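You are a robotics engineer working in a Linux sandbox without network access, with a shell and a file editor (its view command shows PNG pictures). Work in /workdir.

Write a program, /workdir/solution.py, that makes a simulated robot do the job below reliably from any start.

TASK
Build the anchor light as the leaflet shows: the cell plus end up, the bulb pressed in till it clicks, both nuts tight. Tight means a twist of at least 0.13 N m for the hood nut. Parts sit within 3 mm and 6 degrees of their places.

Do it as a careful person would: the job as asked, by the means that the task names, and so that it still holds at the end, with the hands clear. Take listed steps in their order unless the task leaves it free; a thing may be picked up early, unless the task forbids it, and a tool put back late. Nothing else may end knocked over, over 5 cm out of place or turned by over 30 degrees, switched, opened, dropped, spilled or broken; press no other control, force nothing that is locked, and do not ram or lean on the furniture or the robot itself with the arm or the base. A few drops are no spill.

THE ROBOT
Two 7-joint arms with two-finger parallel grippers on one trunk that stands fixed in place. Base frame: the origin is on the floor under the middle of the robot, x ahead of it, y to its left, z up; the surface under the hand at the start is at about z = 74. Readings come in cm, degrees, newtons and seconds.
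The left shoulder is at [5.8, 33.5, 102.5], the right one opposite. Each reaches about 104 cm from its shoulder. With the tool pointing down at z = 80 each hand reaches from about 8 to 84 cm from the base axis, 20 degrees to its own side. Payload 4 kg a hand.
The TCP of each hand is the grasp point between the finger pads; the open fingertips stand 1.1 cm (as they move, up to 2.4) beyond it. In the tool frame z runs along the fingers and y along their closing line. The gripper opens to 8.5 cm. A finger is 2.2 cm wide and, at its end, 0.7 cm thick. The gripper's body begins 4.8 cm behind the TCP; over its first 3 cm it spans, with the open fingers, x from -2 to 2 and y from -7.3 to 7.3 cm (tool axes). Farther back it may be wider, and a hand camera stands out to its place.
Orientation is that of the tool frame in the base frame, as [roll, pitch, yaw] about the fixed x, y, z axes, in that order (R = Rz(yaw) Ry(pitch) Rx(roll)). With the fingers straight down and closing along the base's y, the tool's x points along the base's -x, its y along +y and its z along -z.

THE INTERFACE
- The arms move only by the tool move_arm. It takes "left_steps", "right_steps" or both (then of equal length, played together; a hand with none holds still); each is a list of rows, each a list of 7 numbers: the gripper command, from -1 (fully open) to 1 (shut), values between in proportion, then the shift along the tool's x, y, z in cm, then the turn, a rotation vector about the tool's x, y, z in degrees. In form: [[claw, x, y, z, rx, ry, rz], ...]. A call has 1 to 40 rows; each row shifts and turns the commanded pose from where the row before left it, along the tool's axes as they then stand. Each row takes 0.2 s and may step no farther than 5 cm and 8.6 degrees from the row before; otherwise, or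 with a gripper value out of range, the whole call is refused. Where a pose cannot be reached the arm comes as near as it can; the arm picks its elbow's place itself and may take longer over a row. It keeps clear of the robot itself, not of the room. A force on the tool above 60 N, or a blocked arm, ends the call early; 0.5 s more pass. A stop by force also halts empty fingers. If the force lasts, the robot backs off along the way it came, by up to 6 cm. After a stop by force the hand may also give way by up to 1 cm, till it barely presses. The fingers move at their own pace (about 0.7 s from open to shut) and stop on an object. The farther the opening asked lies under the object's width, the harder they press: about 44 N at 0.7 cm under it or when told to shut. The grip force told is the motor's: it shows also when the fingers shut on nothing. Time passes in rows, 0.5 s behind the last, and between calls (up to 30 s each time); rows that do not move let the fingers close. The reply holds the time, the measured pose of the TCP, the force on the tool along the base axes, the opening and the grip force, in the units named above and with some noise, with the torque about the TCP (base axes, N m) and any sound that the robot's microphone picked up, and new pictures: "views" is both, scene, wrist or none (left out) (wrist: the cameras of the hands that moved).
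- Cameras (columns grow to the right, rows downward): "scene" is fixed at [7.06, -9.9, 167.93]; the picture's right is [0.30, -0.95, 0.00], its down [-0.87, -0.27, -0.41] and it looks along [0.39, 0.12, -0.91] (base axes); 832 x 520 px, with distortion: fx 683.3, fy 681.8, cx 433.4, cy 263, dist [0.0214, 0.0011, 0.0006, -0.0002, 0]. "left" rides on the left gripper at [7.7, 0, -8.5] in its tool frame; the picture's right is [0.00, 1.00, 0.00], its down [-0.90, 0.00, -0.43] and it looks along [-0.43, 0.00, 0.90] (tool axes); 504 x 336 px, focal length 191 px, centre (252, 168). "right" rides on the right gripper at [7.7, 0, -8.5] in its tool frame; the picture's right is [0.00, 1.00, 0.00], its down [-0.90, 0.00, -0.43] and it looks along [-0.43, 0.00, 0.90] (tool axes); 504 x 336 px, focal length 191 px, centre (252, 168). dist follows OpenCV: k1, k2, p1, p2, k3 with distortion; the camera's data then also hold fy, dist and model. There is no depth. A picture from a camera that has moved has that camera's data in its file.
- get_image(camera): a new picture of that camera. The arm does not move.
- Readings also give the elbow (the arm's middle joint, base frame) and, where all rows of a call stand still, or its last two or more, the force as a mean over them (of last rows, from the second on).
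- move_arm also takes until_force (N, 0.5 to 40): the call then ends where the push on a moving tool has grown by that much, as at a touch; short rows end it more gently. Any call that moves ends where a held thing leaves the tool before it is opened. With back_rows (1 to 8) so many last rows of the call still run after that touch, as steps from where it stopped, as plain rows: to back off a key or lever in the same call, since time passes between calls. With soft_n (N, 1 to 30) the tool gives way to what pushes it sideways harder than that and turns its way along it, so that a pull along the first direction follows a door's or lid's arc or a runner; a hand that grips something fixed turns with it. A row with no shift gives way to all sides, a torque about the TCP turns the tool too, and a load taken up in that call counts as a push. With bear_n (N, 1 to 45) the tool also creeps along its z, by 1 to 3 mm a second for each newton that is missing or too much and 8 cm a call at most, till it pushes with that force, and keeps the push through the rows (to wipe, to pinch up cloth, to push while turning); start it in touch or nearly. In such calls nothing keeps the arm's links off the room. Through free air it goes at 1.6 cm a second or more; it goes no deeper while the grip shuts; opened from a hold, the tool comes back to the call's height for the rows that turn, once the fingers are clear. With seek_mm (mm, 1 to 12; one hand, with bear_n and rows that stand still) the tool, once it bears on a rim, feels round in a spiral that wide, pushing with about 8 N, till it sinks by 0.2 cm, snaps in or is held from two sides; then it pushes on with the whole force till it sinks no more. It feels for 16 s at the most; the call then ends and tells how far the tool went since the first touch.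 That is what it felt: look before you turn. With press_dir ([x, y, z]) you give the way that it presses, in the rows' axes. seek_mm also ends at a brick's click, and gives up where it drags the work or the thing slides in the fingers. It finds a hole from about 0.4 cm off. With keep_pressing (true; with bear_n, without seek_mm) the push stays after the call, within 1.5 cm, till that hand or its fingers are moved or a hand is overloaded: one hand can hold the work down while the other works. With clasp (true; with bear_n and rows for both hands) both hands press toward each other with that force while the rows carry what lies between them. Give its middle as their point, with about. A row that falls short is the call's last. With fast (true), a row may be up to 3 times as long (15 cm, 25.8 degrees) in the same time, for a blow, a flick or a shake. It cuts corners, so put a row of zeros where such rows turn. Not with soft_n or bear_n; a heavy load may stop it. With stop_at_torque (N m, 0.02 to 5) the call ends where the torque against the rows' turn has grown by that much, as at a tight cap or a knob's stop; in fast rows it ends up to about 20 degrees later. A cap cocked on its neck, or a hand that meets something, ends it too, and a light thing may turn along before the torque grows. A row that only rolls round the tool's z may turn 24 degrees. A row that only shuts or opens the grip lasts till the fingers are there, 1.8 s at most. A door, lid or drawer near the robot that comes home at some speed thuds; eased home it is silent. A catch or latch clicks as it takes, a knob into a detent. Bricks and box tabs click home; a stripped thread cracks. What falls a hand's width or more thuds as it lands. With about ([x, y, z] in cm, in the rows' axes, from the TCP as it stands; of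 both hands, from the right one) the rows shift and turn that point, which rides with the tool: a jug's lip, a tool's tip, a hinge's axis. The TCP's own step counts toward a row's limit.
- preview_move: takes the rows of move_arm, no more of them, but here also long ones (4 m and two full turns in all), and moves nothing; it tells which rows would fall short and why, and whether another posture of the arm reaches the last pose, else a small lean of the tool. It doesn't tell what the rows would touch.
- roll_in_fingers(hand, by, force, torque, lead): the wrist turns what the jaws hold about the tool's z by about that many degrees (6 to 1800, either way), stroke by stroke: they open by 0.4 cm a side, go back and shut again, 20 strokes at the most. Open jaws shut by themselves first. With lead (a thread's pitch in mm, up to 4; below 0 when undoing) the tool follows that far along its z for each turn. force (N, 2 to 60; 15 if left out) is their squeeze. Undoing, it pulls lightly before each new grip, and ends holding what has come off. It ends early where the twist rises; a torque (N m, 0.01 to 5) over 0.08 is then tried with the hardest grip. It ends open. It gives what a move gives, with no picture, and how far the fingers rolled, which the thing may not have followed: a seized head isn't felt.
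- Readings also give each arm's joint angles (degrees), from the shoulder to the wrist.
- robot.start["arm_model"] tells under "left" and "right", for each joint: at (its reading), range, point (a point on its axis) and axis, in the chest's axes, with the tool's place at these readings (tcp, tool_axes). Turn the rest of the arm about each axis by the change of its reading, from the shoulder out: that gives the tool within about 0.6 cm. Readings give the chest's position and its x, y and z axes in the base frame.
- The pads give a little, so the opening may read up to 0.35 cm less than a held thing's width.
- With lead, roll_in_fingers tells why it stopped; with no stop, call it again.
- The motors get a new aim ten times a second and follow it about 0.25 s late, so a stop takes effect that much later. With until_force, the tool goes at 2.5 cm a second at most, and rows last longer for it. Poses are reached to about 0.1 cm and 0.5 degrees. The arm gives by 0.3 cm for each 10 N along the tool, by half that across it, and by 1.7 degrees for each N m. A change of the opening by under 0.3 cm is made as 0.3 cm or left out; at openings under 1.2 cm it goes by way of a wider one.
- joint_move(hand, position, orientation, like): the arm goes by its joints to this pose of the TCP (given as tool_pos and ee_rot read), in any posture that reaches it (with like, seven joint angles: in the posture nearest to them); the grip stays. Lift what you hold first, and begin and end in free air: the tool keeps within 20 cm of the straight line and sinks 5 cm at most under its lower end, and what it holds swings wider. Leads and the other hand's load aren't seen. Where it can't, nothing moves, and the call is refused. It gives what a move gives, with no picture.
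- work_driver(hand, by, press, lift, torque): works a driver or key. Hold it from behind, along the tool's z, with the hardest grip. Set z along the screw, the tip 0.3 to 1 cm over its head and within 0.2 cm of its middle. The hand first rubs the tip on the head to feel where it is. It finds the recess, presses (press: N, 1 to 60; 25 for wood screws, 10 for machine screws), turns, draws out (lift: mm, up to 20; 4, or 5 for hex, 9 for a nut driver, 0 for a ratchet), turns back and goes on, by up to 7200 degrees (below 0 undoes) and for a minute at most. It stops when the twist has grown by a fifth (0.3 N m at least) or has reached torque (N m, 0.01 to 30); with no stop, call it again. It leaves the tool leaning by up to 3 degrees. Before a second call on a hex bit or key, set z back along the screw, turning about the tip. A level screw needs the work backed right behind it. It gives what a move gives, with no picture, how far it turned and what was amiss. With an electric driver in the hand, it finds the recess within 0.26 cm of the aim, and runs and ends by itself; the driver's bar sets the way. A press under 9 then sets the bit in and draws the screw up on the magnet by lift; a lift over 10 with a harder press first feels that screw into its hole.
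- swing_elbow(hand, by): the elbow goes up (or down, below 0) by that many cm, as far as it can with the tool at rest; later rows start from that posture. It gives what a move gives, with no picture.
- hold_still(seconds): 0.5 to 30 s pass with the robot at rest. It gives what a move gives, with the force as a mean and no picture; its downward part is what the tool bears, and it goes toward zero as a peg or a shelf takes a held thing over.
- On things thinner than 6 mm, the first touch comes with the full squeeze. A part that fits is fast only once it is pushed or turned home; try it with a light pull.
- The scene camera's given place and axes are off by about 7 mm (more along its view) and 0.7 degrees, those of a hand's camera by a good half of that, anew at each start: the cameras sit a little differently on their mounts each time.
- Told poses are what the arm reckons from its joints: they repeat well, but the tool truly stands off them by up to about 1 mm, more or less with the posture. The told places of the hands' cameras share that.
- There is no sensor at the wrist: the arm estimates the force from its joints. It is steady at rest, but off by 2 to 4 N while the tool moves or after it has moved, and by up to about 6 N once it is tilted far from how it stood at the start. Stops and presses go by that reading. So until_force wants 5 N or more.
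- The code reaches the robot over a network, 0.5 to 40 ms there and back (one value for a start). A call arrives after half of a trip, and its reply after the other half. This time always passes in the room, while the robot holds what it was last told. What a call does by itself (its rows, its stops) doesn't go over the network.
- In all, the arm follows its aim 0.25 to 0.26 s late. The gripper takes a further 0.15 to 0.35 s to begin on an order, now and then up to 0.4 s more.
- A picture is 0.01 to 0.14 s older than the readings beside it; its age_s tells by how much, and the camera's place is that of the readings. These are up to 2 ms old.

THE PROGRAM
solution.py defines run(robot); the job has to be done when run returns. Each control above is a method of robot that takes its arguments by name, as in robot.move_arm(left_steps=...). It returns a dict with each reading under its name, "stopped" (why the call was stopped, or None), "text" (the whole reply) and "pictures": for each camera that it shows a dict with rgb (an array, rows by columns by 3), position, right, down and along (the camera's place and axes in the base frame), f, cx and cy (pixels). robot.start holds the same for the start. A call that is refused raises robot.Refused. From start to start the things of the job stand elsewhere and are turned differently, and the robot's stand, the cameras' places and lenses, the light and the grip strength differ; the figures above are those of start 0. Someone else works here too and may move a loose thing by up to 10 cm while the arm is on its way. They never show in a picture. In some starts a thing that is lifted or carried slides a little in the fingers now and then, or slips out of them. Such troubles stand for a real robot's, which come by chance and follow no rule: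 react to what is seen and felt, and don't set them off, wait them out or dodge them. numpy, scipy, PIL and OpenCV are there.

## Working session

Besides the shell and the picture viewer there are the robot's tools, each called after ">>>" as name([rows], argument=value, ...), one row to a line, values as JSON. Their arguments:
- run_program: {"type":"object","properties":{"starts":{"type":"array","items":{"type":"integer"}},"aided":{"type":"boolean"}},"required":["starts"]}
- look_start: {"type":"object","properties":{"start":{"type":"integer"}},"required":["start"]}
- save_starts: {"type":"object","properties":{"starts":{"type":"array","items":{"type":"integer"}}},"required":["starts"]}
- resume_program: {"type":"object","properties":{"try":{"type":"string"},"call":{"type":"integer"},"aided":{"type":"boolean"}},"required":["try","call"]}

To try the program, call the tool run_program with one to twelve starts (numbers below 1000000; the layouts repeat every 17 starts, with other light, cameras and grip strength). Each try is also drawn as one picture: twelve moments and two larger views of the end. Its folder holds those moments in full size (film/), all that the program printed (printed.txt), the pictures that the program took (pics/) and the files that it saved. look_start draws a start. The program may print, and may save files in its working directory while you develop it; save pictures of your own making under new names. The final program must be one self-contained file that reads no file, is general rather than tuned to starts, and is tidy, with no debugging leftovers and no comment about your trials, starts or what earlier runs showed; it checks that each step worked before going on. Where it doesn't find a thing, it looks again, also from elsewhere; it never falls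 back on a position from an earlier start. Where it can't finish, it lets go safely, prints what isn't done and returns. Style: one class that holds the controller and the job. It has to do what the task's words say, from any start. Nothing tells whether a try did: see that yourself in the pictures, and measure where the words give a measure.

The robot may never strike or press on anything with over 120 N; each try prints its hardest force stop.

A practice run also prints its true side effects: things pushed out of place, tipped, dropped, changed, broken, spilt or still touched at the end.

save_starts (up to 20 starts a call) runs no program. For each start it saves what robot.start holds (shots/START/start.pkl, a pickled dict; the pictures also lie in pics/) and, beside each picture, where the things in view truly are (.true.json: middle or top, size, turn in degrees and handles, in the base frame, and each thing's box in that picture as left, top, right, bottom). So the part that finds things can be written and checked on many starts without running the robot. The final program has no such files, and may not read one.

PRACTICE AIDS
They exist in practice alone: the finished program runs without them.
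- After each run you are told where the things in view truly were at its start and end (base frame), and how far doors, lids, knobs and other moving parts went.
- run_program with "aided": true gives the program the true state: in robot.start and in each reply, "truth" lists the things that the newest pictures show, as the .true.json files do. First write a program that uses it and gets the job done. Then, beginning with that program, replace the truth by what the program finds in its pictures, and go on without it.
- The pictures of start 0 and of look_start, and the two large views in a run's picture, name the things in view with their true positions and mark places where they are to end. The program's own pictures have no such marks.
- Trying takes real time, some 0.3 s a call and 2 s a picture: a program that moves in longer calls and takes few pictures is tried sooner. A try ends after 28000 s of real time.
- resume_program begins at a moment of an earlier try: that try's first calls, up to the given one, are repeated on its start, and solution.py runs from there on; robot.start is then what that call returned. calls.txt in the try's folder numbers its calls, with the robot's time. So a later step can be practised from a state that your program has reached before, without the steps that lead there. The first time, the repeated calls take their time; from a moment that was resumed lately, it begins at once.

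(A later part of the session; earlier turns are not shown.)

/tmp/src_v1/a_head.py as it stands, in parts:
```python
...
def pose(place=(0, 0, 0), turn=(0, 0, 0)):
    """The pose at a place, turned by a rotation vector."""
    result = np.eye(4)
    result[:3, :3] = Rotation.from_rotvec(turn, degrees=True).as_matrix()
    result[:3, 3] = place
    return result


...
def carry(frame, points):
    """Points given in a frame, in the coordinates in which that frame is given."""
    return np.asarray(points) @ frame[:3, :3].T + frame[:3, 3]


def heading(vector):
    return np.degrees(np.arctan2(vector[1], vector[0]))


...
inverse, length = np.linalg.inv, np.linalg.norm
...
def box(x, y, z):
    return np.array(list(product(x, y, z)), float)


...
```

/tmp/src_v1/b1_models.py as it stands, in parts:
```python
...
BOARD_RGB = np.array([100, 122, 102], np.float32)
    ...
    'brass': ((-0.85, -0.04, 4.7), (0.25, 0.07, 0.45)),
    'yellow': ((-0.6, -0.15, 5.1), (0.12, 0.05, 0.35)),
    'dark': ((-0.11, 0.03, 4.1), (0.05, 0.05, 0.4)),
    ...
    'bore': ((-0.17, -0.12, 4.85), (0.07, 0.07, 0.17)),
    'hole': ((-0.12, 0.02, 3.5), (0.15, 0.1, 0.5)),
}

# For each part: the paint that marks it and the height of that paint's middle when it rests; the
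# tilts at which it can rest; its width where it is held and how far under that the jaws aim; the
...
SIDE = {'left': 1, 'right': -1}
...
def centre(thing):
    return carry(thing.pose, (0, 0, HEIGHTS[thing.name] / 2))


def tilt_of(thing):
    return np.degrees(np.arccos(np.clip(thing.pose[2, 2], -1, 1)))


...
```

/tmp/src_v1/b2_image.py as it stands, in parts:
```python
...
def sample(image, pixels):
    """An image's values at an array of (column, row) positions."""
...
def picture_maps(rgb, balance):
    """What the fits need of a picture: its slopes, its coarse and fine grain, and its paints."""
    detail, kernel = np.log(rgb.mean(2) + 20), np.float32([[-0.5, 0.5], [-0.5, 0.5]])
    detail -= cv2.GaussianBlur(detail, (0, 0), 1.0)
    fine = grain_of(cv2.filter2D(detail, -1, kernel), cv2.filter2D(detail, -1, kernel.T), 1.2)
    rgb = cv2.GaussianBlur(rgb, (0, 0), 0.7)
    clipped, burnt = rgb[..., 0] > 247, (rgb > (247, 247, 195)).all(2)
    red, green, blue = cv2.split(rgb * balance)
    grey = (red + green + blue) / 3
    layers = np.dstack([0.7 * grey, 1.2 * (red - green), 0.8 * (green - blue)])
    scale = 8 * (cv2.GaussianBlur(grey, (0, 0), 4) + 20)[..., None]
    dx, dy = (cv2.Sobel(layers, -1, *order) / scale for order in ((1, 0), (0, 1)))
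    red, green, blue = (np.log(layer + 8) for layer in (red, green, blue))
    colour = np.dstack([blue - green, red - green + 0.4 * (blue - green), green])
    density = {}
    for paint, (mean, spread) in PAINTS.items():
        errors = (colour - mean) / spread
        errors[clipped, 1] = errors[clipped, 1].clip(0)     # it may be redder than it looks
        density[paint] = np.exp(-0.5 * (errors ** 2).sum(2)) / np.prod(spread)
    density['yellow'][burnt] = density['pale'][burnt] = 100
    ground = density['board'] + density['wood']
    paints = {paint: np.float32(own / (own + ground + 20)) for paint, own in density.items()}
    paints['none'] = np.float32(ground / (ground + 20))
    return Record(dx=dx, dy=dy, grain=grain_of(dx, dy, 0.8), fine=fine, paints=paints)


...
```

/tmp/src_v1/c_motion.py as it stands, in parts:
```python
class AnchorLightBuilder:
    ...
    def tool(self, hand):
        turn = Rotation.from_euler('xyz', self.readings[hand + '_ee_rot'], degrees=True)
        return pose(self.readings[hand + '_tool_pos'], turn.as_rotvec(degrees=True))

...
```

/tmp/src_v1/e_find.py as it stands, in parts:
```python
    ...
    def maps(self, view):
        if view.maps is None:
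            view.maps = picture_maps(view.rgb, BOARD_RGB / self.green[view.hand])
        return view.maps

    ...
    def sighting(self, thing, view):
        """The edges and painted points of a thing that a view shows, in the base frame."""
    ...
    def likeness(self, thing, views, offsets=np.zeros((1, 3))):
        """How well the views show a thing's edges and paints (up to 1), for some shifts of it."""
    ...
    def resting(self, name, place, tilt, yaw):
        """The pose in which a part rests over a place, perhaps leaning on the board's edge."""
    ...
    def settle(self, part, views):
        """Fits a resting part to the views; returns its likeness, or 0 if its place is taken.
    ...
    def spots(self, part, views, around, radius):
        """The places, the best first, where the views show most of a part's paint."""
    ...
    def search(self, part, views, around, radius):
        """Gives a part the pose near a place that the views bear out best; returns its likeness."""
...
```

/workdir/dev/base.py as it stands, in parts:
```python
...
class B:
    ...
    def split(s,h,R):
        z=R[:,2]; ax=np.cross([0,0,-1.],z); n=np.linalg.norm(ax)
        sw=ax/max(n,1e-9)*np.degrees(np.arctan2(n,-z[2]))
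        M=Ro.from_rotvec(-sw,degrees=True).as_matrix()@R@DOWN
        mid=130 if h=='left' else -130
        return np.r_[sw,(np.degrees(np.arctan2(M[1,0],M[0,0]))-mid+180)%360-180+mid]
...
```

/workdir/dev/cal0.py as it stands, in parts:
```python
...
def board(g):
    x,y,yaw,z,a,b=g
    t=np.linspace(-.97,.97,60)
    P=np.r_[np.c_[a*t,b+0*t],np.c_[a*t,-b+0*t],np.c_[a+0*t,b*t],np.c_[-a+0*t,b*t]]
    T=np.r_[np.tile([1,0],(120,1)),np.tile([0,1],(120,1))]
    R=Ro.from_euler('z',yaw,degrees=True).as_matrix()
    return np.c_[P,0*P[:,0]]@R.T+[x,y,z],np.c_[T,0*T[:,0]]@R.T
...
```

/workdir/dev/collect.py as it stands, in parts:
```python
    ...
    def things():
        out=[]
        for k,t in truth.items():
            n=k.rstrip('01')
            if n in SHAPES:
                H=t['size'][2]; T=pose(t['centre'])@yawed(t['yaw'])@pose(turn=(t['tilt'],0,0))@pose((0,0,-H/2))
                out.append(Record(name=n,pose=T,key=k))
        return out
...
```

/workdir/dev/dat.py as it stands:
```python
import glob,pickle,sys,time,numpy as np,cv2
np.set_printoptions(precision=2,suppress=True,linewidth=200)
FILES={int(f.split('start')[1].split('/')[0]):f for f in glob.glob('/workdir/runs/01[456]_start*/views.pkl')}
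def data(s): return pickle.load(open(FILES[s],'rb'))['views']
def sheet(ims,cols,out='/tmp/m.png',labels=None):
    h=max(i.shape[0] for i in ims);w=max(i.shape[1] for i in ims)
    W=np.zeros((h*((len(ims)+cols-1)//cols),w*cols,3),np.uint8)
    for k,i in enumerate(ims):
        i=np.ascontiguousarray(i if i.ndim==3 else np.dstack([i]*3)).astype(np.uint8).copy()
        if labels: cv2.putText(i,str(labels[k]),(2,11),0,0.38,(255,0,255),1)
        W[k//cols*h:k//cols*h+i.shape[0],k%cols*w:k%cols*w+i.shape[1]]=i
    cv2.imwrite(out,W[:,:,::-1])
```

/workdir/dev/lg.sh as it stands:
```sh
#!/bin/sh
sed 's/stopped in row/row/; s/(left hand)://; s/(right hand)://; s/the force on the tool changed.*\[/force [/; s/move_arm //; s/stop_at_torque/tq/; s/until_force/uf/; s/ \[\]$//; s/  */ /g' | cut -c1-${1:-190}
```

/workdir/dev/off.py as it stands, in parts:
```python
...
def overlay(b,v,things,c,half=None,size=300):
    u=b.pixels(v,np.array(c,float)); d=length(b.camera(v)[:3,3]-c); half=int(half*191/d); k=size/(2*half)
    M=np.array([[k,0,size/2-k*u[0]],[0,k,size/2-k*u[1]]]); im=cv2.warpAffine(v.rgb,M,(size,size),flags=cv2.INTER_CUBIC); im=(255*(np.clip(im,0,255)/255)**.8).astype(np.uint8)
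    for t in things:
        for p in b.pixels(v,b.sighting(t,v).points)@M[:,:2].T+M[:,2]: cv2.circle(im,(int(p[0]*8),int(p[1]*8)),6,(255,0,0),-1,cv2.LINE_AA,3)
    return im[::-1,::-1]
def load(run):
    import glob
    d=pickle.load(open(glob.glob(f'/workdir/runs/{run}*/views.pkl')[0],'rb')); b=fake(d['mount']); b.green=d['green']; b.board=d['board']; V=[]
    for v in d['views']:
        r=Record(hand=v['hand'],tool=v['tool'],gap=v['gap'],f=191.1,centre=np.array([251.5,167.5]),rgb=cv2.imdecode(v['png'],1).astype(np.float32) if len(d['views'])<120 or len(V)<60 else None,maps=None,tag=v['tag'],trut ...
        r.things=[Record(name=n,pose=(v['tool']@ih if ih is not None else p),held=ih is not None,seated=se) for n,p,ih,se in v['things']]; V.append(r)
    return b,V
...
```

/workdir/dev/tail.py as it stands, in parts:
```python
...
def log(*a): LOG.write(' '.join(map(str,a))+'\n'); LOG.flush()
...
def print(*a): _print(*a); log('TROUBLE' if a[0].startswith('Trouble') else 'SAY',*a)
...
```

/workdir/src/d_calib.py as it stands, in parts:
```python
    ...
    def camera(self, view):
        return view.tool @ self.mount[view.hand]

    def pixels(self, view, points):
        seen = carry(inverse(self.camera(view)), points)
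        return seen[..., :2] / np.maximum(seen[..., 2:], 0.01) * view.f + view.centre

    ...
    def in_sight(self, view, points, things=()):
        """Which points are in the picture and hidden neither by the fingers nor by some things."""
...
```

View /workdir/runs/039_start121/film.png

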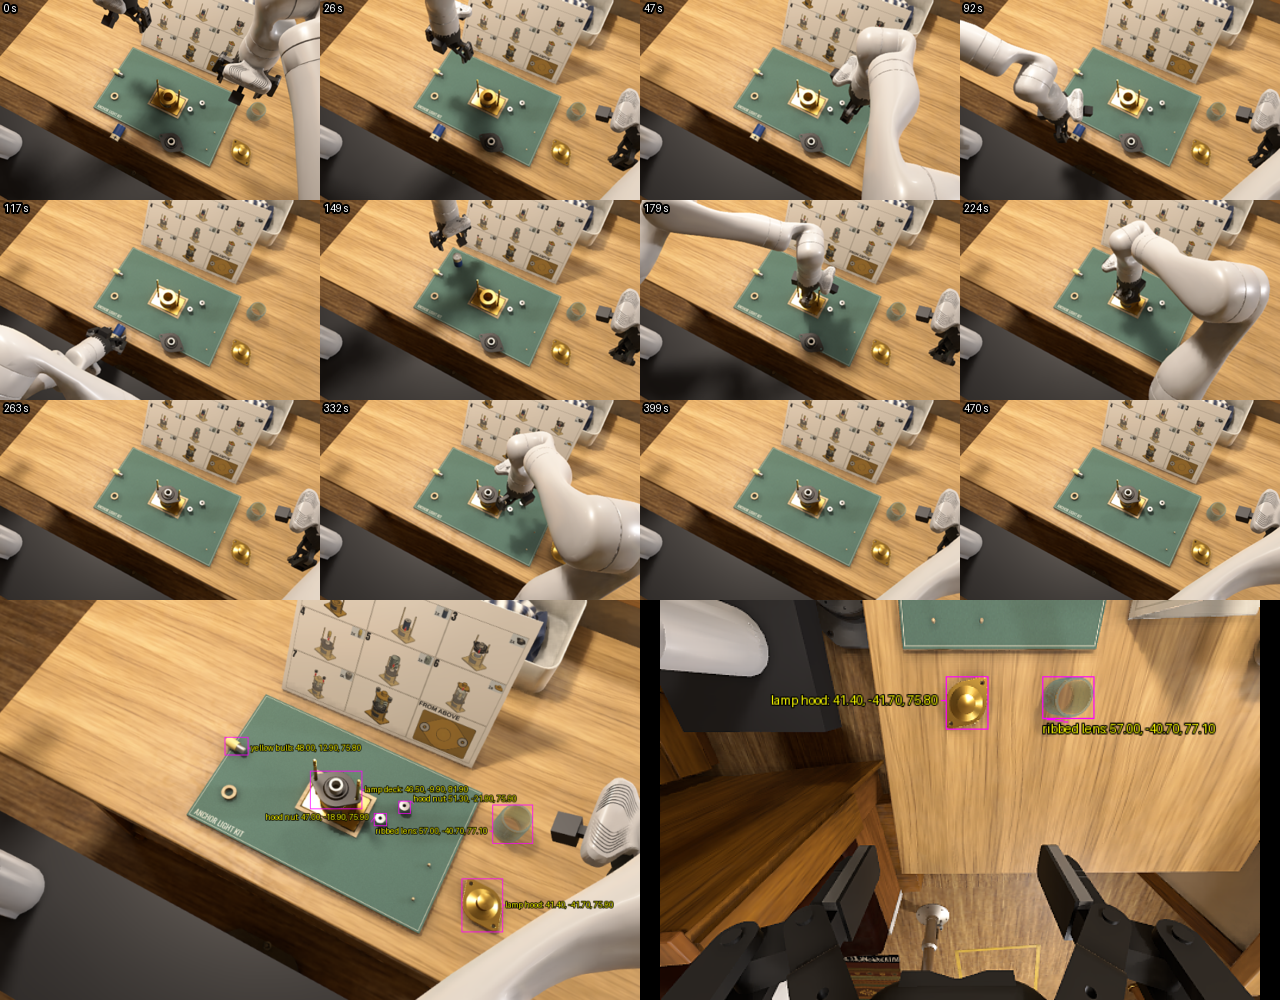

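```bash
cd /workdir && cat > /tmp/b1.py <<'E'
exec(open('/workdir/dev/off.py').read())
b,V=load('039_start121')
print([ (i,v.tag,v.hand) for i,v in enumerate(V[:12])])
views=V[1:11]
b.things=[t for t in V[11].things if t.name not in('bulb','nut')]
b.light=[t for t in b.things if t.name=='base']
part=Record(name='bulb',pose=b.board)
print(b.spots(part,views,b.board[:2,3],48))
import json
T=json.load(open('/workdir/shots/2/pics/000_scene.true.json'))['things']
t=[t for t in T if 'bulb' in t['name']][0]; print(t)
part.pose=b.resting('bulb',np.array(t['centre']),90,90)
s=b.search(part,views,np.array(t['centre']),3); print(s,centre(part),tilt_of(part),heading(part.pose[:,2]))
ims=[]
for v in views:
    if b.in_sight(v,centre(part)[None])[0]:
        print(v.hand,length(b.camera(v)[:3,3]-centre(part)),b.likeness(part,[v]))
        m=b.maps(v); v2=Record(**vars(v)); v2.rgb=np.dstack([m.paints['yellow'],m.paints['pale'],m.paints['none']*.5])*255
        ims.append(np.vstack([overlay(b,v,[],centre(part),4,220),overlay(b,v,[part],centre(part),4,220),overlay(b,v2,[],centre(part),4,220)]))
cv2.imwrite('/tmp/b1.png',np.hstack(ims[:7])[...,::-1])
E
OMP_NUM_THREADS=1 python3 /tmp/b1.py
```

```text
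[(0, 'seek_board', 'left'), (1, 'survey', 'left'), (2, 'survey', 'left'), (3, 'survey', 'left'), (4, 'survey', 'left'), (5, 'survey', 'left'), (6, 'survey', 'right'), (7, 'survey', 'right'), (8, 'survey', 'right'), (9, 'survey', 'right'), (10, 'survey', 'right'), (11, 'inspect', 'right')]
[[ 48.07  14.02  75.9 ]
 [ 47.27 -18.38  75.9 ]]
{'name': 'yellow bulb', 'centre': [48.1, 12.8, 75.8], 'size': [1.9, 1.9, 4.7], 'yaw': -173.0, 'tilt': 90, 'foot_top_z': [74.9, 76.8], 'box': [301, 274, 325, 287]}
0.4348544490921477 [48.12 12.89 75.86] 89.95983612922306 80.10545833212358
left 40.35010776753999 [0.35]
left 34.06802076353213 [0.37]
left 34.50064885172719 [0.4]
left 33.46852340212799 [0.45]
right 43.306152201957296 [0.42]
right 48.70593445892211 [0.49]
right 49.07376364881901 [0.31]
```

View /tmp/b1.png

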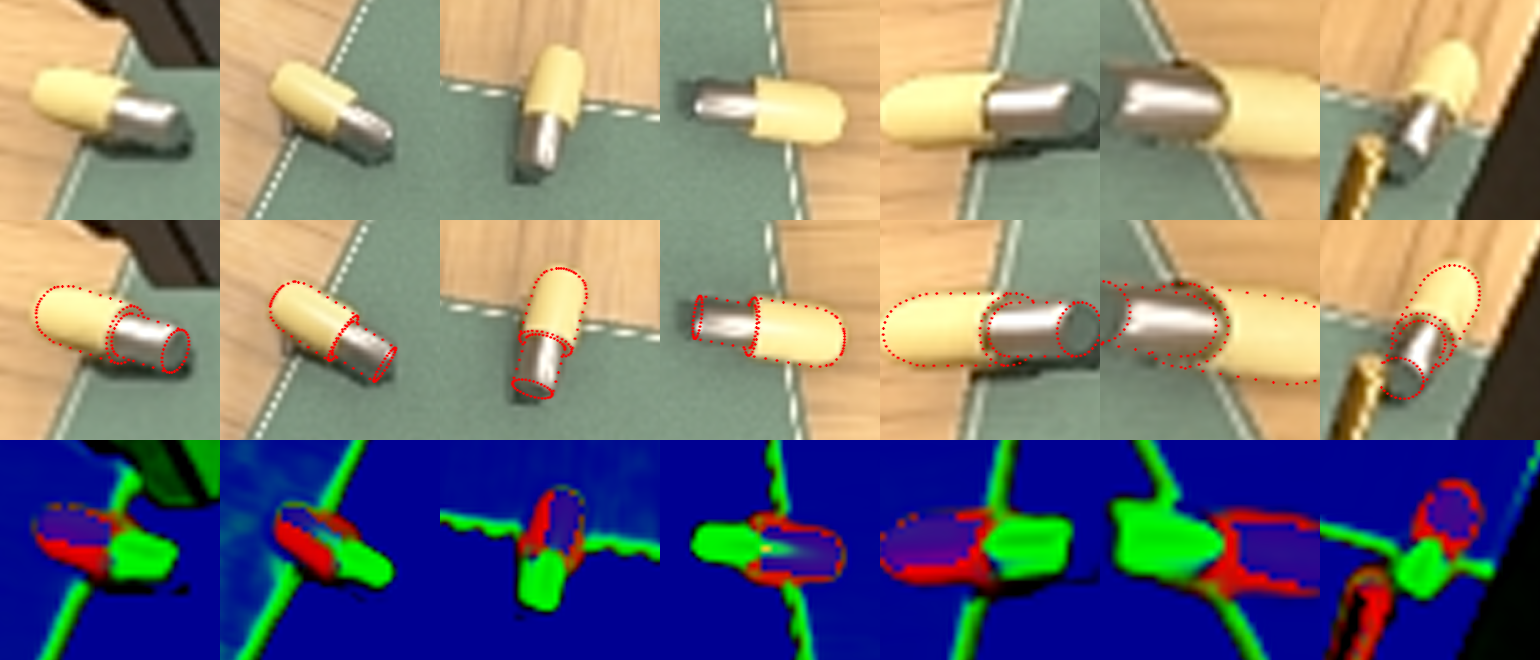

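```bash
cd /workdir && grep -H "left the tool" runs/*/log.txt | grep -v TROUBLE | sed 's/runs\///; s/\/log.txt//' | dev/lg.sh 140 | sed 's/the held thing left.*commanded//'; grep -H "left the tool" runs/*/printed.txt | sed 's/runs\///; s/\/printed.txt//; s/: the held.*//' ; ls runs/*/views.pkl | wc -l; cat dev/evalsurvey.py; cat dev/dat.py
```

```text
007_start0:go e[ 0.02 0. -4.43] r p [ 55.22 -22.7 93.87] F [0.1, 0.0, 1.1] Tz -0.14 g 5.07 0.0 t 125.6 [-14 39 -45 83 29 70 85] row 4 the he
007_start0:go e[ 0.01 -0.04 -5.32] r p [ 35.21 -19.84 90.68] F [-0.5, 0.4, 0.6] Tz -0.01 g 0.0 33.4 t 165.5 [ -9 18 -41 120 16 48 49] row 4 
008_start0:go e[ -0.09 0.02 -11.79] r p [ 43.31 -23.78 83.21] F [0.5, 1.6, -0.7] Tz -0.17 g 0.0 35.5 t 183.1 [ -9 32 -31 115 26 39 51] row 1
011_start0:go e[ 0.01 -0.02 -3.16] r p [ 35.41 -19.72 84.99] F [-1.2, 0.2, -1.5] Tz -0.12 g 0.0 35.4 t 89.5 [-14 30 -52 124 37 42 118] row 5
021_start39: {} right [51.09 -9.96 83.45] F [0.8, -0.5, 0.9] Tz -0.02 g 0.88 t 574.3 | row 5  
023_start41: {} right [ 51.06 -13.24 83.97] F [0.4, 0.7, -1.8] Tz -0.03 g 1.37 t 422.5 | row 4  
024_start45: {} left [28.09 12.7 86.12] F [0.2, -0.4, -1.9] Tz -0.11 g 5.13 t 360.4 | row 5  p
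024_start45: {} left [40.23 3.97 99.15] F [2.4, -1.8, -1.3] Tz 0.04 g 0.79 t 490.1 | row 8  p ['h
024_start50: {} left [55.13 22.45 84.68] F [-2.2, 0.6, -0.7] Tz -0.02 g 0.97 t 139.6 | row 5  p
038_start1056: {} right [ 46.68 -24.91 82.93] F [-0.9, -0.4, -1.3] Tz 0.15 g 1.2 t 641.7 | row 5 
038_start1097: {} left [51.38 4.97 99.97] F [-0.8, 0.6, 0.5] Tz 0.02 g 1.85 t 102.0 | row 10  ['h
038_start1097: {} right [60.56 -9.86 88.63] F [-0.2, -0.6, -1.2] Tz -0.37 g 1.82 t 192.2 | row 6 
039_start122: {} left [39.86 13.69 86.69] F [1.4, 0.4, 0.0] Tz -0.15 g 0.88 t 203.4 | row 6  p
039_start124: {} left [43.84 33.95 82.61] F [-2.2, 1.1, 0.9] Tz 0.24 g 1.61 t 233.1 | row 6  p
021_start39:Trouble: the right arm stopped: stopped in row 5 (right hand)
023_start41:Trouble: the right arm stopped: stopped in row 4 (right hand)
024_start45:Trouble: the left arm stopped: stopped in row 5 (left hand)
024_start45:Trouble: the left arm stopped: stopped in row 8 (left hand)
024_start50:Trouble: the left arm stopped: stopped in row 5 (left hand)
032_start108:Trouble: the right arm stopped: stopped in row 6 (right hand)
032_start108:Trouble: the right arm stopped: stopped in row 5 (right hand)
032_start108:Trouble: the right arm stopped: stopped in row 6 (right hand)
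032_start111:Trouble: the left arm stopped: stopped in row 5 (left hand)
032_start113:Trouble: the left arm stopped: stopped in row 6 (left hand)
038_start1056:Trouble: the right arm stopped: stopped in row 5 (right hand)
038_start1097:Trouble: the left arm stopped: stopped in row 10 (left hand)
038_start1097:Trouble: the right arm stopped: stopped in row 6 (right hand)
039_start122:Trouble: the left arm stopped: stopped in row 6 (left hand)
039_start124:Trouble: the left arm stopped: stopped in row 6 (left hand)
59
exec(open('/workdir/dev/off.py').read())
from multiprocessing import Pool
cv2.setNumThreads(1)
def one(s):
    t0=time.time(); b,V=setup(s); S=V[:10]; T=truths(S); out=[]
    base=Record(name='base',pose=b.board@yawed(90)); b.things=[base,Record(name='fixtures',pose=b.board)]; out.append('base %.2f'%b.settle(base,S))
    for name in sorted(ORDER,key=lambda n:-RADII[n]):
        p=Record(name=name,pose=b.board); sc=b.search(p,S,b.board[:2,3],48); b.things.append(p)
        t=min([t for t in T if t.name==name],key=lambda t:length(centre(t)-centre(p))); e=length(centre(t)-centre(p))
        tilt=round(np.degrees(np.arccos(p.pose[2,2]))); ye=wrap(2*(heading(p.pose[:,0])-t.t['yaw']))/2 if name in EARED else 0
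        bad=e>.3 or abs(tilt-t.t['tilt'])>20 or abs(ye)>3
        out.append(f"{name} {sc:.2f}"+(f" **e{e:.1f} t{tilt} y{ye:.0f}**" if bad else ''))
    return f'{s} '+' | '.join(out)+f' {time.time()-t0:.0f}s'
if __name__=='__main__':
    with Pool(2) as P:
        for r in P.imap(one,[int(a) for a in sys.argv[1:]] or sorted(FILES)): print(r,flush=True)
import glob,pickle,sys,time,numpy as np,cv2
np.set_printoptions(precision=2,suppress=True,linewidth=200)
FILES={int(f.split('start')[1].split('/')[0]):f for f in glob.glob('/workdir/runs/01[456]_start*/views.pkl')}
def data(s): return pickle.load(open(FILES[s],'rb'))['views']
def sheet(ims,cols,out='/tmp/m.png',labels=None):
    h=max(i.shape[0] for i in ims);w=max(i.shape[1] for i in ims)
    W=np.zeros((h*((len(ims)+cols-1)//cols),w*cols,3),np.uint8)
    for k,i in enumerate(ims):
        i=np.ascontiguousarray(i if i.ndim==3 else np.dstack([i]*3)).astype(np.uint8).copy()
        if labels: cv2.putText(i,str(labels[k]),(2,11),0,0.38,(255,0,255),1)
        W[k//cols*h:k//cols*h+i.shape[0],k%cols*w:k%cols*w+i.shape[1]]=i
    cv2.imwrite(out,W[:,:,::-1])
```

```bash
cd /workdir && cat > /tmp/c1.py <<'E'
exec(open('/workdir/dev/off.py').read())
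import glob,json
from multiprocessing import Pool
cv2.setNumThreads(1)
def one(d):
    run=os.path.basename(os.path.dirname(d))
    try: b,V=load(run)
    except Exception as e: return None
    sv=[v for v in V[:11] if v.tag=='survey' and v.rgb is not None]
    later=[v for v in V if v.tag=='inspect' and v.things]
    if not later or len(sv)<6 or len(b.green)<2: return None
    s=int(run.split('start')[1].split('_')[0])
    T=sum([json.load(open(f'/workdir/shots/{s%17}/pics/000_{c}.true.json'))['things'] for c in('scene','left','right')],[])
    t=[t for t in T if 'bulb' in t['name']][0]
    b.things=[x for x in later[0].things if x.name not in('bulb',) and not(x.name=='nut' and length(centre(x)-t['centre'])<3)]
    part=Record(name='bulb',pose=None)
    best=(0,None)
    for yaw in range(0,360,6) if t['tilt']>45 else (0,):
        part.pose=b.resting('bulb',np.array(t['centre']),90 if t['tilt']>45 else 0,yaw); sc=b.likeness(part,sv[:5])[0]
        if sc>best[0]: best=sc,part.pose
    part.pose=best[1]; sc=b.settle(part,sv); out=[]
    for v in sv:
        seen=b.sighting(part,v); rgb=cv2.GaussianBlur(v.rgb,(0,0),.7)
        y=sample(rgb,b.pixels(v,seen.faces[seen.paints=='yellow'])) if (seen.paints=='yellow').any() else np.zeros((0,3))
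        cells=carry(b.board,box(np.arange(-20,16,1.),np.r_[np.arange(-40,-26,1.),np.arange(26,40,1.)],(-.9,)))
        cells=cells[b.in_sight(v,cells,b.things+[part])]
        w=sample(rgb,b.pixels(v,cells)) if len(cells) else np.zeros((0,3))
        out.append((v.hand,y,w,b.green[v.hand]))
    return run,sc,out
if __name__=='__main__':
    with Pool(2) as P: R=[r for r in P.map(one,sorted(glob.glob('/workdir/runs/02[0-5]*/views.pkl')+glob.glob('/workdir/runs/03[89]*/views.pkl'))) if r]
    pickle.dump(R,open('/tmp/col.pkl','wb'))
    def col(x,g):
        r,gg,bb=np.log(x*BOARD_RGB/g+8).T; return np.c_[bb-gg,r-gg+.4*(bb-gg),gg]
    np.set_printoptions(precision=2,suppress=True,linewidth=200)
    for run,sc,out in R:
        for h in SIDE:
            o=[x for x in out if x[0]==h]; y=np.vstack([x[1] for x in o]); w=np.vstack([x[2] for x in o]); g=o[0][3]
            if len(y)>30: print(run[4:],h[0],f'{sc:.2f}','Y',np.median(col(y,g),0),f'clip {(y[:,0]>247).mean():.2f}','W',np.median(col(w,g),0),f'g95 {np.percentile(col(w,g)[:,2],95):.2f} b5/95',np.percentile(col(w,g)[:,0],[5,95]),f'clip {(w[:,0]>247).mean():.2f}')
E
OMP_NUM_THREADS=1 python3 /tmp/c1.py
```

```text
start34 l 0.51 Y [-0.41 -0.09  5.44] clip 0.26 W [-0.43  0.06  5.2 ] g95 5.37 b5/95 [-0.51 -0.32] clip 0.10
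start34 r 0.51 Y [-0.42 -0.05  5.38] clip 0.00 W [-0.47  0.08  5.09] g95 5.23 b5/95 [-0.52 -0.37] clip 0.00
start35 l 0.49 Y [-0.42 -0.11  5.37] clip 0.29 W [-0.44  0.06  5.19] g95 5.29 b5/95 [-0.51 -0.32] clip 0.11
start35 r 0.49 Y [-0.45 -0.1   5.19] clip 0.44 W [-0.47  0.05  5.1 ] g95 5.26 b5/95 [-0.52 -0.37] clip 0.57
start36 l 0.46 Y [-0.43 -0.07  5.39] clip 0.28 W [-0.44  0.07  5.17] g95 5.30 b5/95 [-0.52 -0.34] clip 0.00
start36 r 0.46 Y [-0.44 -0.07  5.31] clip 0.01 W [-0.48  0.08  5.04] g95 5.24 b5/95 [-0.54 -0.37] clip 0.00
start37 l 0.62 Y [-0.45 -0.08  5.12] clip 0.07 W [-0.43  0.07  5.2 ] g95 5.31 b5/95 [-0.51 -0.28] clip 0.00
start37 r 0.62 Y [-0.48 -0.07  5.08] clip 0.00 W [-0.47  0.09  5.12] g95 5.29 b5/95 [-0.53 -0.35] clip 0.00
start39 l 0.46 Y [-0.46 -0.07  5.35] clip 0.38 W [-0.44  0.07  5.18] g95 5.30 b5/95 [-0.51 -0.32] clip 0.07
start39 r 0.46 Y [-0.49 -0.05  5.26] clip 0.27 W [-0.47  0.08  5.07] g95 5.29 b5/95 [-0.53 -0.37] clip 0.08
start52 l 0.53 Y [-0.44 -0.09  5.38] clip 0.32 W [-0.44  0.08  5.18] g95 5.32 b5/95 [-0.51 -0.33] clip 0.10
start52 r 0.53 Y [-0.48 -0.07  5.19] clip 0.00 W [-0.48  0.09  5.11] g95 5.23 b5/95 [-0.53 -0.39] clip 0.00
start36 l 0.47 Y [-0.43 -0.07  5.39] clip 0.25 W [-0.44  0.07  5.16] g95 5.29 b5/95 [-0.52 -0.34] clip 0.00
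start36 r 0.47 Y [-0.43 -0.07  5.34] clip 0.01 W [-0.48  0.08  5.04] g95 5.24 b5/95 [-0.54 -0.37] clip 0.00
start37 l 0.63 Y [-0.46 -0.09  5.13] clip 0.07 W [-0.44  0.07  5.2 ] g95 5.31 b5/95 [-0.51 -0.31] clip 0.00
start37 r 0.63 Y [-0.49 -0.07  5.04] clip 0.00 W [-0.47  0.09  5.13] g95 5.29 b5/95 [-0.53 -0.35] clip 0.00
start46 l 0.62 Y [-0.53 -0.07  5.2 ] clip 0.08 W [-0.45  0.06  5.22] g95 5.33 b5/95 [-0.52 -0.33] clip 0.00
start46 r 0.62 Y [-0.56 -0.04  5.  ] clip 0.09 W [-0.47  0.07  5.05] g95 5.27 b5/95 [-0.53 -0.36] clip 0.08
start48 l 0.55 Y [-0.48 -0.07  5.31] clip 0.14 W [-0.44  0.07  5.2 ] g95 5.31 b5/95 [-0.51 -0.32] clip 0.00
start48 r 0.55 Y [-0.46 -0.06  5.02] clip 0.04 W [-0.47  0.08  5.11] g95 5.24 b5/95 [-0.53 -0.37] clip 0.00
start38 l 0.44 Y [-0.41 -0.14  5.38] clip 0.35 W [-0.44  0.04  5.23] g95 5.33 b5/95 [-0.51 -0.33] clip 0.26
start38 r 0.44 Y [-0.39 -0.13  4.85] clip 0.35 W [-0.47  0.07  5.09] g95 5.24 b5/95 [-0.53 -0.38] clip 0.25
start40 l 0.52 Y [-0.4  -0.09  5.41] clip 0.23 W [-0.44  0.07  5.19] g95 5.30 b5/95 [-0.52 -0.33] clip 0.00
start40 r 0.52 Y [-0.42 -0.08  5.4 ] clip 0.00 W [-0.48  0.09  5.09] g95 5.25 b5/95 [-0.54 -0.4 ] clip 0.00
start41 l 0.59 Y [-0.41 -0.11  5.39] clip 0.34 W [-0.44  0.07  5.18] g95 5.31 b5/95 [-0.51 -0.34] clip 0.09
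start41 r 0.59 Y [-0.42 -0.1   5.18] clip 0.24 W [-0.47  0.08  5.08] g95 5.23 b5/95 [-0.52 -0.38] clip 0.05
start42 l 0.54 Y [-0.5  -0.07  5.21] clip 0.15 W [-0.45  0.06  5.2 ] g95 5.31 b5/95 [-0.52 -0.35] clip 0.00
start42 r 0.54 Y [-0.54 -0.02  4.76] clip 0.11 W [-0.48  0.08  5.07] g95 5.29 b5/95 [-0.53 -0.39] clip 0.03
start43 l 0.47 Y [-0.48 -0.06  5.35] clip 0.00 W [-0.44  0.08  5.22] g95 5.32 b5/95 [-0.51 -0.31] clip 0.00
start43 r 0.47 Y [-0.48 -0.07  5.04] clip 0.22 W [-0.47  0.08  5.1 ] g95 5.26 b5/95 [-0.52 -0.35] clip 0.09
start48 l 0.54 Y [-0.48 -0.07  5.31] clip 0.14 W [-0.44  0.07  5.2 ] g95 5.31 b5/95 [-0.51 -0.32] clip 0.00
start48 r 0.54 Y [-0.47 -0.05  5.02] clip 0.02 W [-0.47  0.09  5.11] g95 5.23 b5/95 [-0.52 -0.37] clip 0.00
start44 l 0.53 Y [-0.38 -0.11  5.42] clip 0.23 W [-0.44  0.07  5.17] g95 5.34 b5/95 [-0.51 -0.32] clip 0.03
start44 r 0.53 Y [-0.39 -0.1   5.4 ] clip 0.26 W [-0.47  0.09  5.1 ] g95 5.23 b5/95 [-0.53 -0.36] clip 0.01
start45 l 0.67 Y [-0.41 -0.12  5.37] clip 0.27 W [-0.44  0.07  5.2 ] g95 5.32 b5/95 [-0.51 -0.33] clip 0.06
start45 r 0.67 Y [-0.45 -0.12  4.98] clip 0.06 W [-0.48  0.08  5.04] g95 5.22 b5/95 [-0.54 -0.39] clip 0.00
start47 l 0.58 Y [-0.49 -0.06  5.31] clip 0.08 W [-0.44  0.08  5.19] g95 5.29 b5/95 [-0.51 -0.33] clip 0.00
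start47 r 0.58 Y [-0.53 -0.05  5.12] clip 0.26 W [-0.47  0.08  5.07] g95 5.24 b5/95 [-0.52 -0.38] clip 0.05
start49 l 0.56 Y [-0.44 -0.09  5.3 ] clip 0.47 W [-0.43  0.06  5.17] g95 5.30 b5/95 [-0.5  -0.31] clip 0.61
start49 r 0.56 Y [-0.54 -0.05  5.1 ] clip 0.27 W [-0.47  0.07  5.1 ] g95 5.25 b5/95 [-0.52 -0.37] clip 0.04
start50 l 0.58 Y [-0.49 -0.07  5.31] clip 0.03 W [-0.44  0.07  5.18] g95 5.31 b5/95 [-0.52 -0.33] clip 0.00
start50 r 0.58 Y [-0.51 -0.05  5.09] clip 0.00 W [-0.48  0.09  5.12] g95 5.24 b5/95 [-0.54 -0.38] clip 0.00
start1032 l 0.60 Y [-0.5  -0.06  5.22] clip 0.16 W [-0.42  0.06  5.2 ] g95 5.34 b5/95 [-0.5  -0.31] clip 0.15
start1032 r 0.60 Y [-0.53 -0.04  5.03] clip 0.28 W [-0.46  0.08  5.06] g95 5.23 b5/95 [-0.52 -0.36] clip 0.42
start1039 l 0.48 Y [-0.44 -0.06  5.38] clip 0.00 W [-0.45  0.08  5.17] g95 5.28 b5/95 [-0.52 -0.34] clip 0.00
start1039 r 0.48 Y [-0.45 -0.05  5.38] clip 0.09 W [-0.47  0.09  5.08] g95 5.21 b5/95 [-0.53 -0.36] clip 0.00
start1056 l 0.46 Y [-0.39 -0.12  5.34] clip 0.61 W [-0.43  0.06  5.16] g95 5.26 b5/95 [-0.52 -0.33] clip 0.63
start1056 r 0.46 Y [-0.39 -0.07  5.35] clip 0.00 W [-0.47  0.08  5.07] g95 5.23 b5/95 [-0.54 -0.37] clip 0.00
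start1097 l 0.47 Y [-0.46 -0.07  5.4 ] clip 0.08 W [-0.44  0.08  5.19] g95 5.36 b5/95 [-0.52 -0.34] clip 0.00
start1097 r 0.47 Y [-0.47 -0.06  5.  ] clip 0.00 W [-0.47  0.09  5.07] g95 5.24 b5/95 [-0.52 -0.38] clip 0.00
start1099 l 0.64 Y [-0.42 -0.11  5.39] clip 0.33 W [-0.44  0.08  5.2 ] g95 5.30 b5/95 [-0.51 -0.31] clip 0.20
start1099 r 0.64 Y [-0.43 -0.1   5.08] clip 0.21 W [-0.47  0.09  5.08] g95 5.23 b5/95 [-0.53 -0.34] clip 0.03
start110 l 0.57 Y [-0.49 -0.14  5.25] clip 0.39 W [-0.44  0.03  5.2 ] g95 5.32 b5/95 [-0.52 -0.34] clip 0.65
start110 r 0.57 Y [-0.56 -0.04  4.68] clip 0.12 W [-0.47  0.07  5.09] g95 5.27 b5/95 [-0.54 -0.39] clip 0.01
start114 l 0.60 Y [-0.51 -0.07  5.26] clip 0.16 W [-0.44  0.06  5.19] g95 5.35 b5/95 [-0.51 -0.32] clip 0.07
start114 r 0.60 Y [-0.54 -0.02  4.98] clip 0.01 W [-0.47  0.09  5.09] g95 5.29 b5/95 [-0.54 -0.37] clip 0.00
start115 l 0.57 Y [-0.41 -0.08  5.31] clip 0.23 W [-0.41  0.05  5.2 ] g95 5.34 b5/95 [-0.49 -0.31] clip 0.28
start115 r 0.57 Y [-0.51 -0.05  5.13] clip 0.20 W [-0.46  0.07  5.05] g95 5.22 b5/95 [-0.51 -0.37] clip 0.05
start116 l 0.56 Y [-0.47 -0.07  5.25] clip 0.19 W [-0.43  0.07  5.18] g95 5.33 b5/95 [-0.51 -0.32] clip 0.09
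start116 r 0.56 Y [-0.48 -0.06  5.03] clip 0.03 W [-0.47  0.09  5.09] g95 5.23 b5/95 [-0.52 -0.38] clip 0.00
start117 l 0.56 Y [-0.45 -0.07  5.35] clip 0.22 W [-0.43  0.07  5.19] g95 5.35 b5/95 [-0.51 -0.31] clip 0.12
start117 r 0.56 Y [-0.54 -0.04  5.07] clip 0.17 W [-0.46  0.08  5.07] g95 5.21 b5/95 [-0.53 -0.35] clip 0.00
start118 l 0.57 Y [-0.47 -0.13  5.31] clip 0.50 W [-0.44  0.03  5.19] g95 5.31 b5/95 [-0.51 -0.32] clip 0.75
start118 r 0.57 Y [-0.52 -0.06  5.02] clip 0.27 W [-0.47  0.07  5.12] g95 5.28 b5/95 [-0.52 -0.36] clip 0.20
start119 l 0.52 Y [-0.43 -0.08  5.48] clip 0.42 W [-0.44  0.07  5.21] g95 5.33 b5/95 [-0.51 -0.31] clip 0.01
start119 r 0.52 Y [-0.46 -0.05  5.46] clip 0.10 W [-0.47  0.09  5.11] g95 5.32 b5/95 [-0.53 -0.35] clip 0.00
start120 l 0.50 Y [-0.4  -0.1   5.35] clip 0.25 W [-0.42  0.07  5.19] g95 5.29 b5/95 [-0.5  -0.31] clip 0.13
start120 r 0.50 Y [-0.43 -0.07  5.14] clip 0.27 W [-0.46  0.08  5.09] g95 5.25 b5/95 [-0.51 -0.35] clip 0.29
start121 l 0.45 Y [-0.41 -0.08  5.37] clip 0.40 W [-0.43  0.08  5.17] g95 5.27 b5/95 [-0.51 -0.31] clip 0.05
start121 r 0.45 Y [-0.43 -0.09  5.37] clip 0.51 W [-0.47  0.08  5.06] g95 5.24 b5/95 [-0.52 -0.35] clip 0.15
start122 l 0.62 Y [-0.44 -0.1   5.14] clip 0.26 W [-0.43  0.06  5.19] g95 5.35 b5/95 [-0.5  -0.31] clip 0.41
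start122 r 0.62 Y [-0.44 -0.11  5.13] clip 0.26 W [-0.46  0.08  5.1 ] g95 5.24 b5/95 [-0.52 -0.37] clip 0.21
start123 l 0.40 Y [-0.37 -0.13  5.34] clip 0.48 W [-0.43  0.06  5.16] g95 5.29 b5/95 [-0.5  -0.31] clip 0.64
start123 r 0.40 Y [-0.4  -0.09  4.98] clip 0.29 W [-0.46  0.08  5.07] g95 5.22 b5/95 [-0.51 -0.36] clip 0.09
start124 l 0.46 Y [-0.47 -0.07  5.35] clip 0.47 W [-0.44  0.08  5.18] g95 5.29 b5/95 [-0.51 -0.31] clip 0.24
start124 r 0.46 Y [-0.47 -0.06  5.26] clip 0.28 W [-0.46  0.08  5.07] g95 5.28 b5/95 [-0.52 -0.35] clip 0.10
start125 l 0.52 Y [-0.37 -0.11  5.39] clip 0.17 W [-0.42  0.06  5.19] g95 5.39 b5/95 [-0.51 -0.32] clip 0.15
start125 r 0.52 Y [-0.37 -0.1   5.35] clip 0.36 W [-0.47  0.08  5.07] g95 5.24 b5/95 [-0.52 -0.39] clip 0.09
```

```bash
cd /workdir && cat > /tmp/c2.py <<'E'
exec(open('/workdir/dev/off.py').read())
import glob,json
from multiprocessing import Pool
cv2.setNumThreads(1)
def one(d):
    run=os.path.basename(os.path.dirname(d))
    b,V=load(run); out=[]
    for i,v in enumerate(V):
        if v.tag=='pick' and v.rgb is not None:
            bulb=[t for t in v.things if t.name=='bulb' and not t.seated]
            if bulb and length(centre(bulb[0])[:2]-v.tool[:2,3])<4 and sum(t.seated for t in v.things)==3:
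                b.things=v.things; part=bulb[0]
                if b.likeness(part,[v])[0]<.35: continue
                for u in V[i-2:i+1]:
                    seen=b.sighting(part,u); rgb=cv2.GaussianBlur(u.rgb,(0,0),.7)
                    if not (seen.paints=='yellow').any(): continue
                    y=sample(rgb,b.pixels(u,seen.faces[seen.paints=='yellow']))
                    cells=carry(b.board,box(np.arange(-20,16,1.),np.r_[np.arange(-40,-26,1.),np.arange(26,40,1.)],(-.9,)))
                    cells=cells[b.in_sight(u,cells,b.things)]
                    w=sample(rgb,b.pixels(u,cells)) if len(cells) else np.zeros((0,3))
                    out.append((u.hand,y,w,b.green[u.hand]))
    return run,0,out
if __name__=='__main__':
    with Pool(2) as P: R=[r for r in P.map(one,sorted(glob.glob('/workdir/runs/02[0-5]*/views.pkl')+glob.glob('/workdir/runs/03[89]*/views.pkl'))) if r]
    pickle.dump(R,open('/tmp/col2.pkl','wb'))
E
OMP_NUM_THREADS=1 python3 /tmp/c2.py; cat > /tmp/c3.py <<'E'
exec(open('/workdir/dev/off.py').read())
def col(x,g):
    r,gg,bb=np.log(x*BOARD_RGB/g+8).T; return np.c_[bb-gg,r-gg+.4*(bb-gg),gg]
rows=[]
for f in('/tmp/col.pkl','/tmp/col2.pkl'):
    R=pickle.load(open(f,'rb')); O=[o for r in R for o in r[2]]
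    Y=np.vstack([col(o[1],o[3]) for o in O]); cy=np.concatenate([o[1][:,0]>247 for o in O]); W=np.vstack([col(o[2],o[3]) for o in O]); cw=np.concatenate([o[2][:,0]>247 for o in O])
    ims=[]
    for clip in(False,True):
        for a,b_,ra,rb in((0,1,(-1,0),(-.3,.2)),(2,1,(4,5.8),(-.3,.2)),(2,0,(4,5.8),(-1,0))):
            im=np.zeros((250,250,3))
            for k,X in((0,Y[cy==clip]),(2,W[cw==clip])):
                H=np.histogram2d(X[:,b_],X[:,a],50,[rb,ra])[0][::-1]; im[...,k]=cv2.resize((H/H.max())**.4*255,(250,250),interpolation=0)
            im[...,1]=im[...,0]*.8+im[...,2]*.3; ims.append(im.clip(0,255))
    rows.append(np.hstack(ims))
    for n,X in(('Y',Y[~cy]),('Yc',Y[cy]),('W',W[~cw]),('Wc',W[cw])): print(n,len(X),np.percentile(X,[5,25,50,75,95],axis=0).T.round(2).tolist())
cv2.imwrite('/tmp/c3.png',np.vstack(rows)[...,::-1])
E
python3 /tmp/c3.py
```

```text
Y 10190 [[-0.63, -0.54, -0.48, -0.42, -0.32], [-0.13, -0.09, -0.07, -0.04, 0.01], [4.54, 4.88, 5.18, 5.37, 5.48]]
Yc 2565 [[-0.49, -0.44, -0.4, -0.35, -0.24], [-0.2, -0.15, -0.12, -0.1, -0.07], [5.34, 5.42, 5.48, 5.53, 5.58]]
W 183377 [[-0.52, -0.49, -0.46, -0.42, -0.34], [0.05, 0.07, 0.08, 0.09, 0.11], [4.74, 5.03, 5.13, 5.2, 5.28]]
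Wc 23623 [[-0.48, -0.45, -0.42, -0.39, -0.31], [-0.05, 0.01, 0.04, 0.06, 0.08], [5.14, 5.2, 5.25, 5.29, 5.36]]
Y 5891 [[-0.77, -0.59, -0.53, -0.47, -0.37], [-0.11, -0.08, -0.07, -0.05, -0.01], [4.15, 4.82, 5.12, 5.31, 5.47]]
Yc 1132 [[-0.53, -0.47, -0.43, -0.36, -0.24], [-0.2, -0.14, -0.12, -0.1, -0.07], [5.34, 5.44, 5.49, 5.54, 5.58]]
W 56218 [[-0.53, -0.49, -0.45, -0.41, -0.33], [0.04, 0.06, 0.07, 0.08, 0.1], [4.72, 5.1, 5.18, 5.24, 5.32]]
Wc 11185 [[-0.49, -0.45, -0.42, -0.39, -0.33], [-0.05, 0.01, 0.04, 0.06, 0.08], [5.15, 5.22, 5.27, 5.32, 5.37]][ WARN:0@0.551] global loadsave.cpp:1063 imwrite_ Unsupported depth image for selected encoder is fallbacked to CV_8U.
```

View /tmp/c3.png

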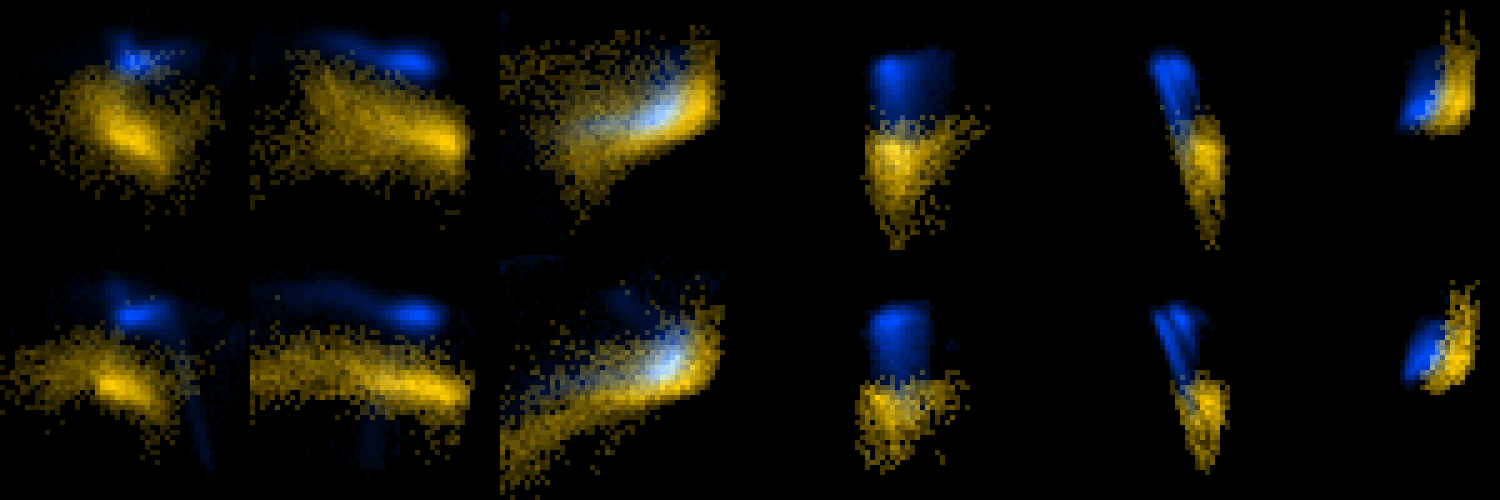

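```bash
cd /workdir && cp -r src /tmp/src_v2 && cat > /tmp/e1.py <<'E'
exec(open('/workdir/dev/off.py').read())
import glob,json
from multiprocessing import Pool
cv2.setNumThreads(1)
def one(d):
    run=os.path.basename(os.path.dirname(d))
    b,V=load(run)
    sv=[v for v in V[:11] if v.tag=='survey' and v.rgb is not None][-10:]
    later=[v for v in V if v.tag=='inspect' and v.things]
    s=int(run.split('start')[1].split('_')[0])
    T=sum([json.load(open(f'/workdir/shots/{s%17}/pics/000_{c}.true.json'))['things'] for c in('scene','left','right')],[])
    t=[t for t in T if 'bulb' in t['name']][0]
    b.things=[x for x in later[0].things if x.name not in('bulb','nut')]
    part=Record(name='bulb',pose=b.board); sc=b.search(part,sv,b.board[:2,3],48); e=length(centre(part)-t['centre'])
    b.things.append(part)
    p2=Record(name='bulb',pose=b.board); s2=b.search(p2,sv,b.board[:2,3],48)
    return run,sc,e,s2,centre(p2)
if __name__=='__main__':
    with Pool(2) as P: R=P.map(one,sorted(glob.glob('/workdir/runs/02[1-5]*/views.pkl')+glob.glob('/workdir/runs/03[89]*/views.pkl')))
    print(' '.join(f"{r[0][9:]}:{r[1]:.2f}{'*' if r[2]>.4 else ''}/{r[3]:.2f}" for r in R))
    a=np.array([(r[1],r[3]) for r in R]); print('true mean/min',a[:,0].mean(),a[:,0].min(),'false mean/max',a[:,1].mean(),a[:,1].max(),'min margin',(a[:,0]-a[:,1]).min())
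E
time OMP_NUM_THREADS=1 python3 /tmp/e1.py
python3 - <<'E'
import re
p='/workdir/src/a_head.py'
for p in('/workdir/src/b1_models.py',):
    s=open(p).read()
    assert "'yellow': ((-0.6, -0.15, 5.1), (0.12, 0.05, 0.35))" in s
    s=s.replace("'yellow': ((-0.6, -0.15, 5.1), (0.12, 0.05, 0.35))","'yellow': ((-0.52, -0.09, 5.2), (0.09, 0.04, 0.35))")
    open(p,'w').write(s)
p='/workdir/src/b2_image.py'; s=open(p).read()
s=s.replace("""    density['yellow'][burnt] = density['pale'][burnt] = 100
""","""    density['yellow'][burnt] = density['pale'][burnt] = 100
    density['wood'] *= np.interp(green, WOOD_BRIGHTEST, (1, 0))
""")
open(p,'w').write(s)
p='/workdir/src/b1_models.py'; s=open(p).read()
s=s.replace("""    'hole': ((-0.12, 0.02, 3.5), (0.15, 0.1, 0.5)),
}
""","""    'hole': ((-0.12, 0.02, 3.5), (0.15, 0.1, 0.5)),
}
WOOD_BRIGHTEST = 5.3, 5.42      # between these, a pixel gets too bright to be of the table
""")
open(p,'w').write(s)
E
time OMP_NUM_THREADS=1 python3 /tmp/e1.py
```

```text
36:0.44/0.00 37:0.62/0.00 39:0.46/0.39 52:0.56/0.00 36:0.47/0.00 37:0.64/0.00 46:0.62/0.39 48:0.59/0.00 38:0.47/0.23 40:0.51/0.00 41:0.57/0.48 42:0.58/0.00 43:0.49/0.35 48:0.58/0.00 44:0.55/0.00 45:0.60/0.00 47:0.58/0.37 49:0.55/0.00 50:0.61/0.00 1032:0.64/0.36 1039:0.47/0.00 1056:0.44/0.00 1097:0.48/0.00 1099:0.60/0.00 110:0.56/0.00 114:0.63/0.00 115:0.57/0.39 116:0.57/0.00 117:0.56/0.00 118:0.59/0.38 119:0.52/0.00 120:0.53/0.35 121:0.48*/0.43 122:0.62/0.00 123:0.44/0.00 124:0.45/0.41 125:0.52/0.51
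true mean/min 0.5449143489229111 0.4382561132643876 false mean/max 0.13633434736331818 0.5114944644811559 min margin 0.013087971798097175
36:0.54/0.00 37:0.67/0.00 39:0.53/0.39 52:0.62/0.00 36:0.55/0.00 37:0.68/0.00 46:0.68/0.39 48:0.65/0.00 38:0.52/0.43 40:0.58/0.00 41:0.64/0.00 42:0.65/0.00 43:0.56/0.35 48:0.65/0.00 44:0.61/0.30 45:0.69/0.00 47:0.63/0.35 49:0.61/0.36 50:0.66/0.26 1032:0.71/0.36 1039:0.52/0.00 1056:0.51/0.32 1097:0.55/0.00 1099:0.67/0.00 110:0.62/0.40 114:0.70/0.00 115:0.64/0.40 116:0.63/0.00 117:0.63/0.00 118:0.66/0.39 119:0.61/0.19 120:0.60/0.35 121:0.52/0.49 122:0.68/0.00 123:0.50/0.30 124:0.53/0.41 125:0.57/0.51
true mean/min 0.6101481827810074 0.4965366002179725 false mean/max 0.18767694452333947 0.5113929575032279 min margin 0.02876620300502314
real	1m8.687s
user	2m4.979s
sys	0m3.202s

real	1m21.015s
user	2m25.067s
sys	0m3.003s
```

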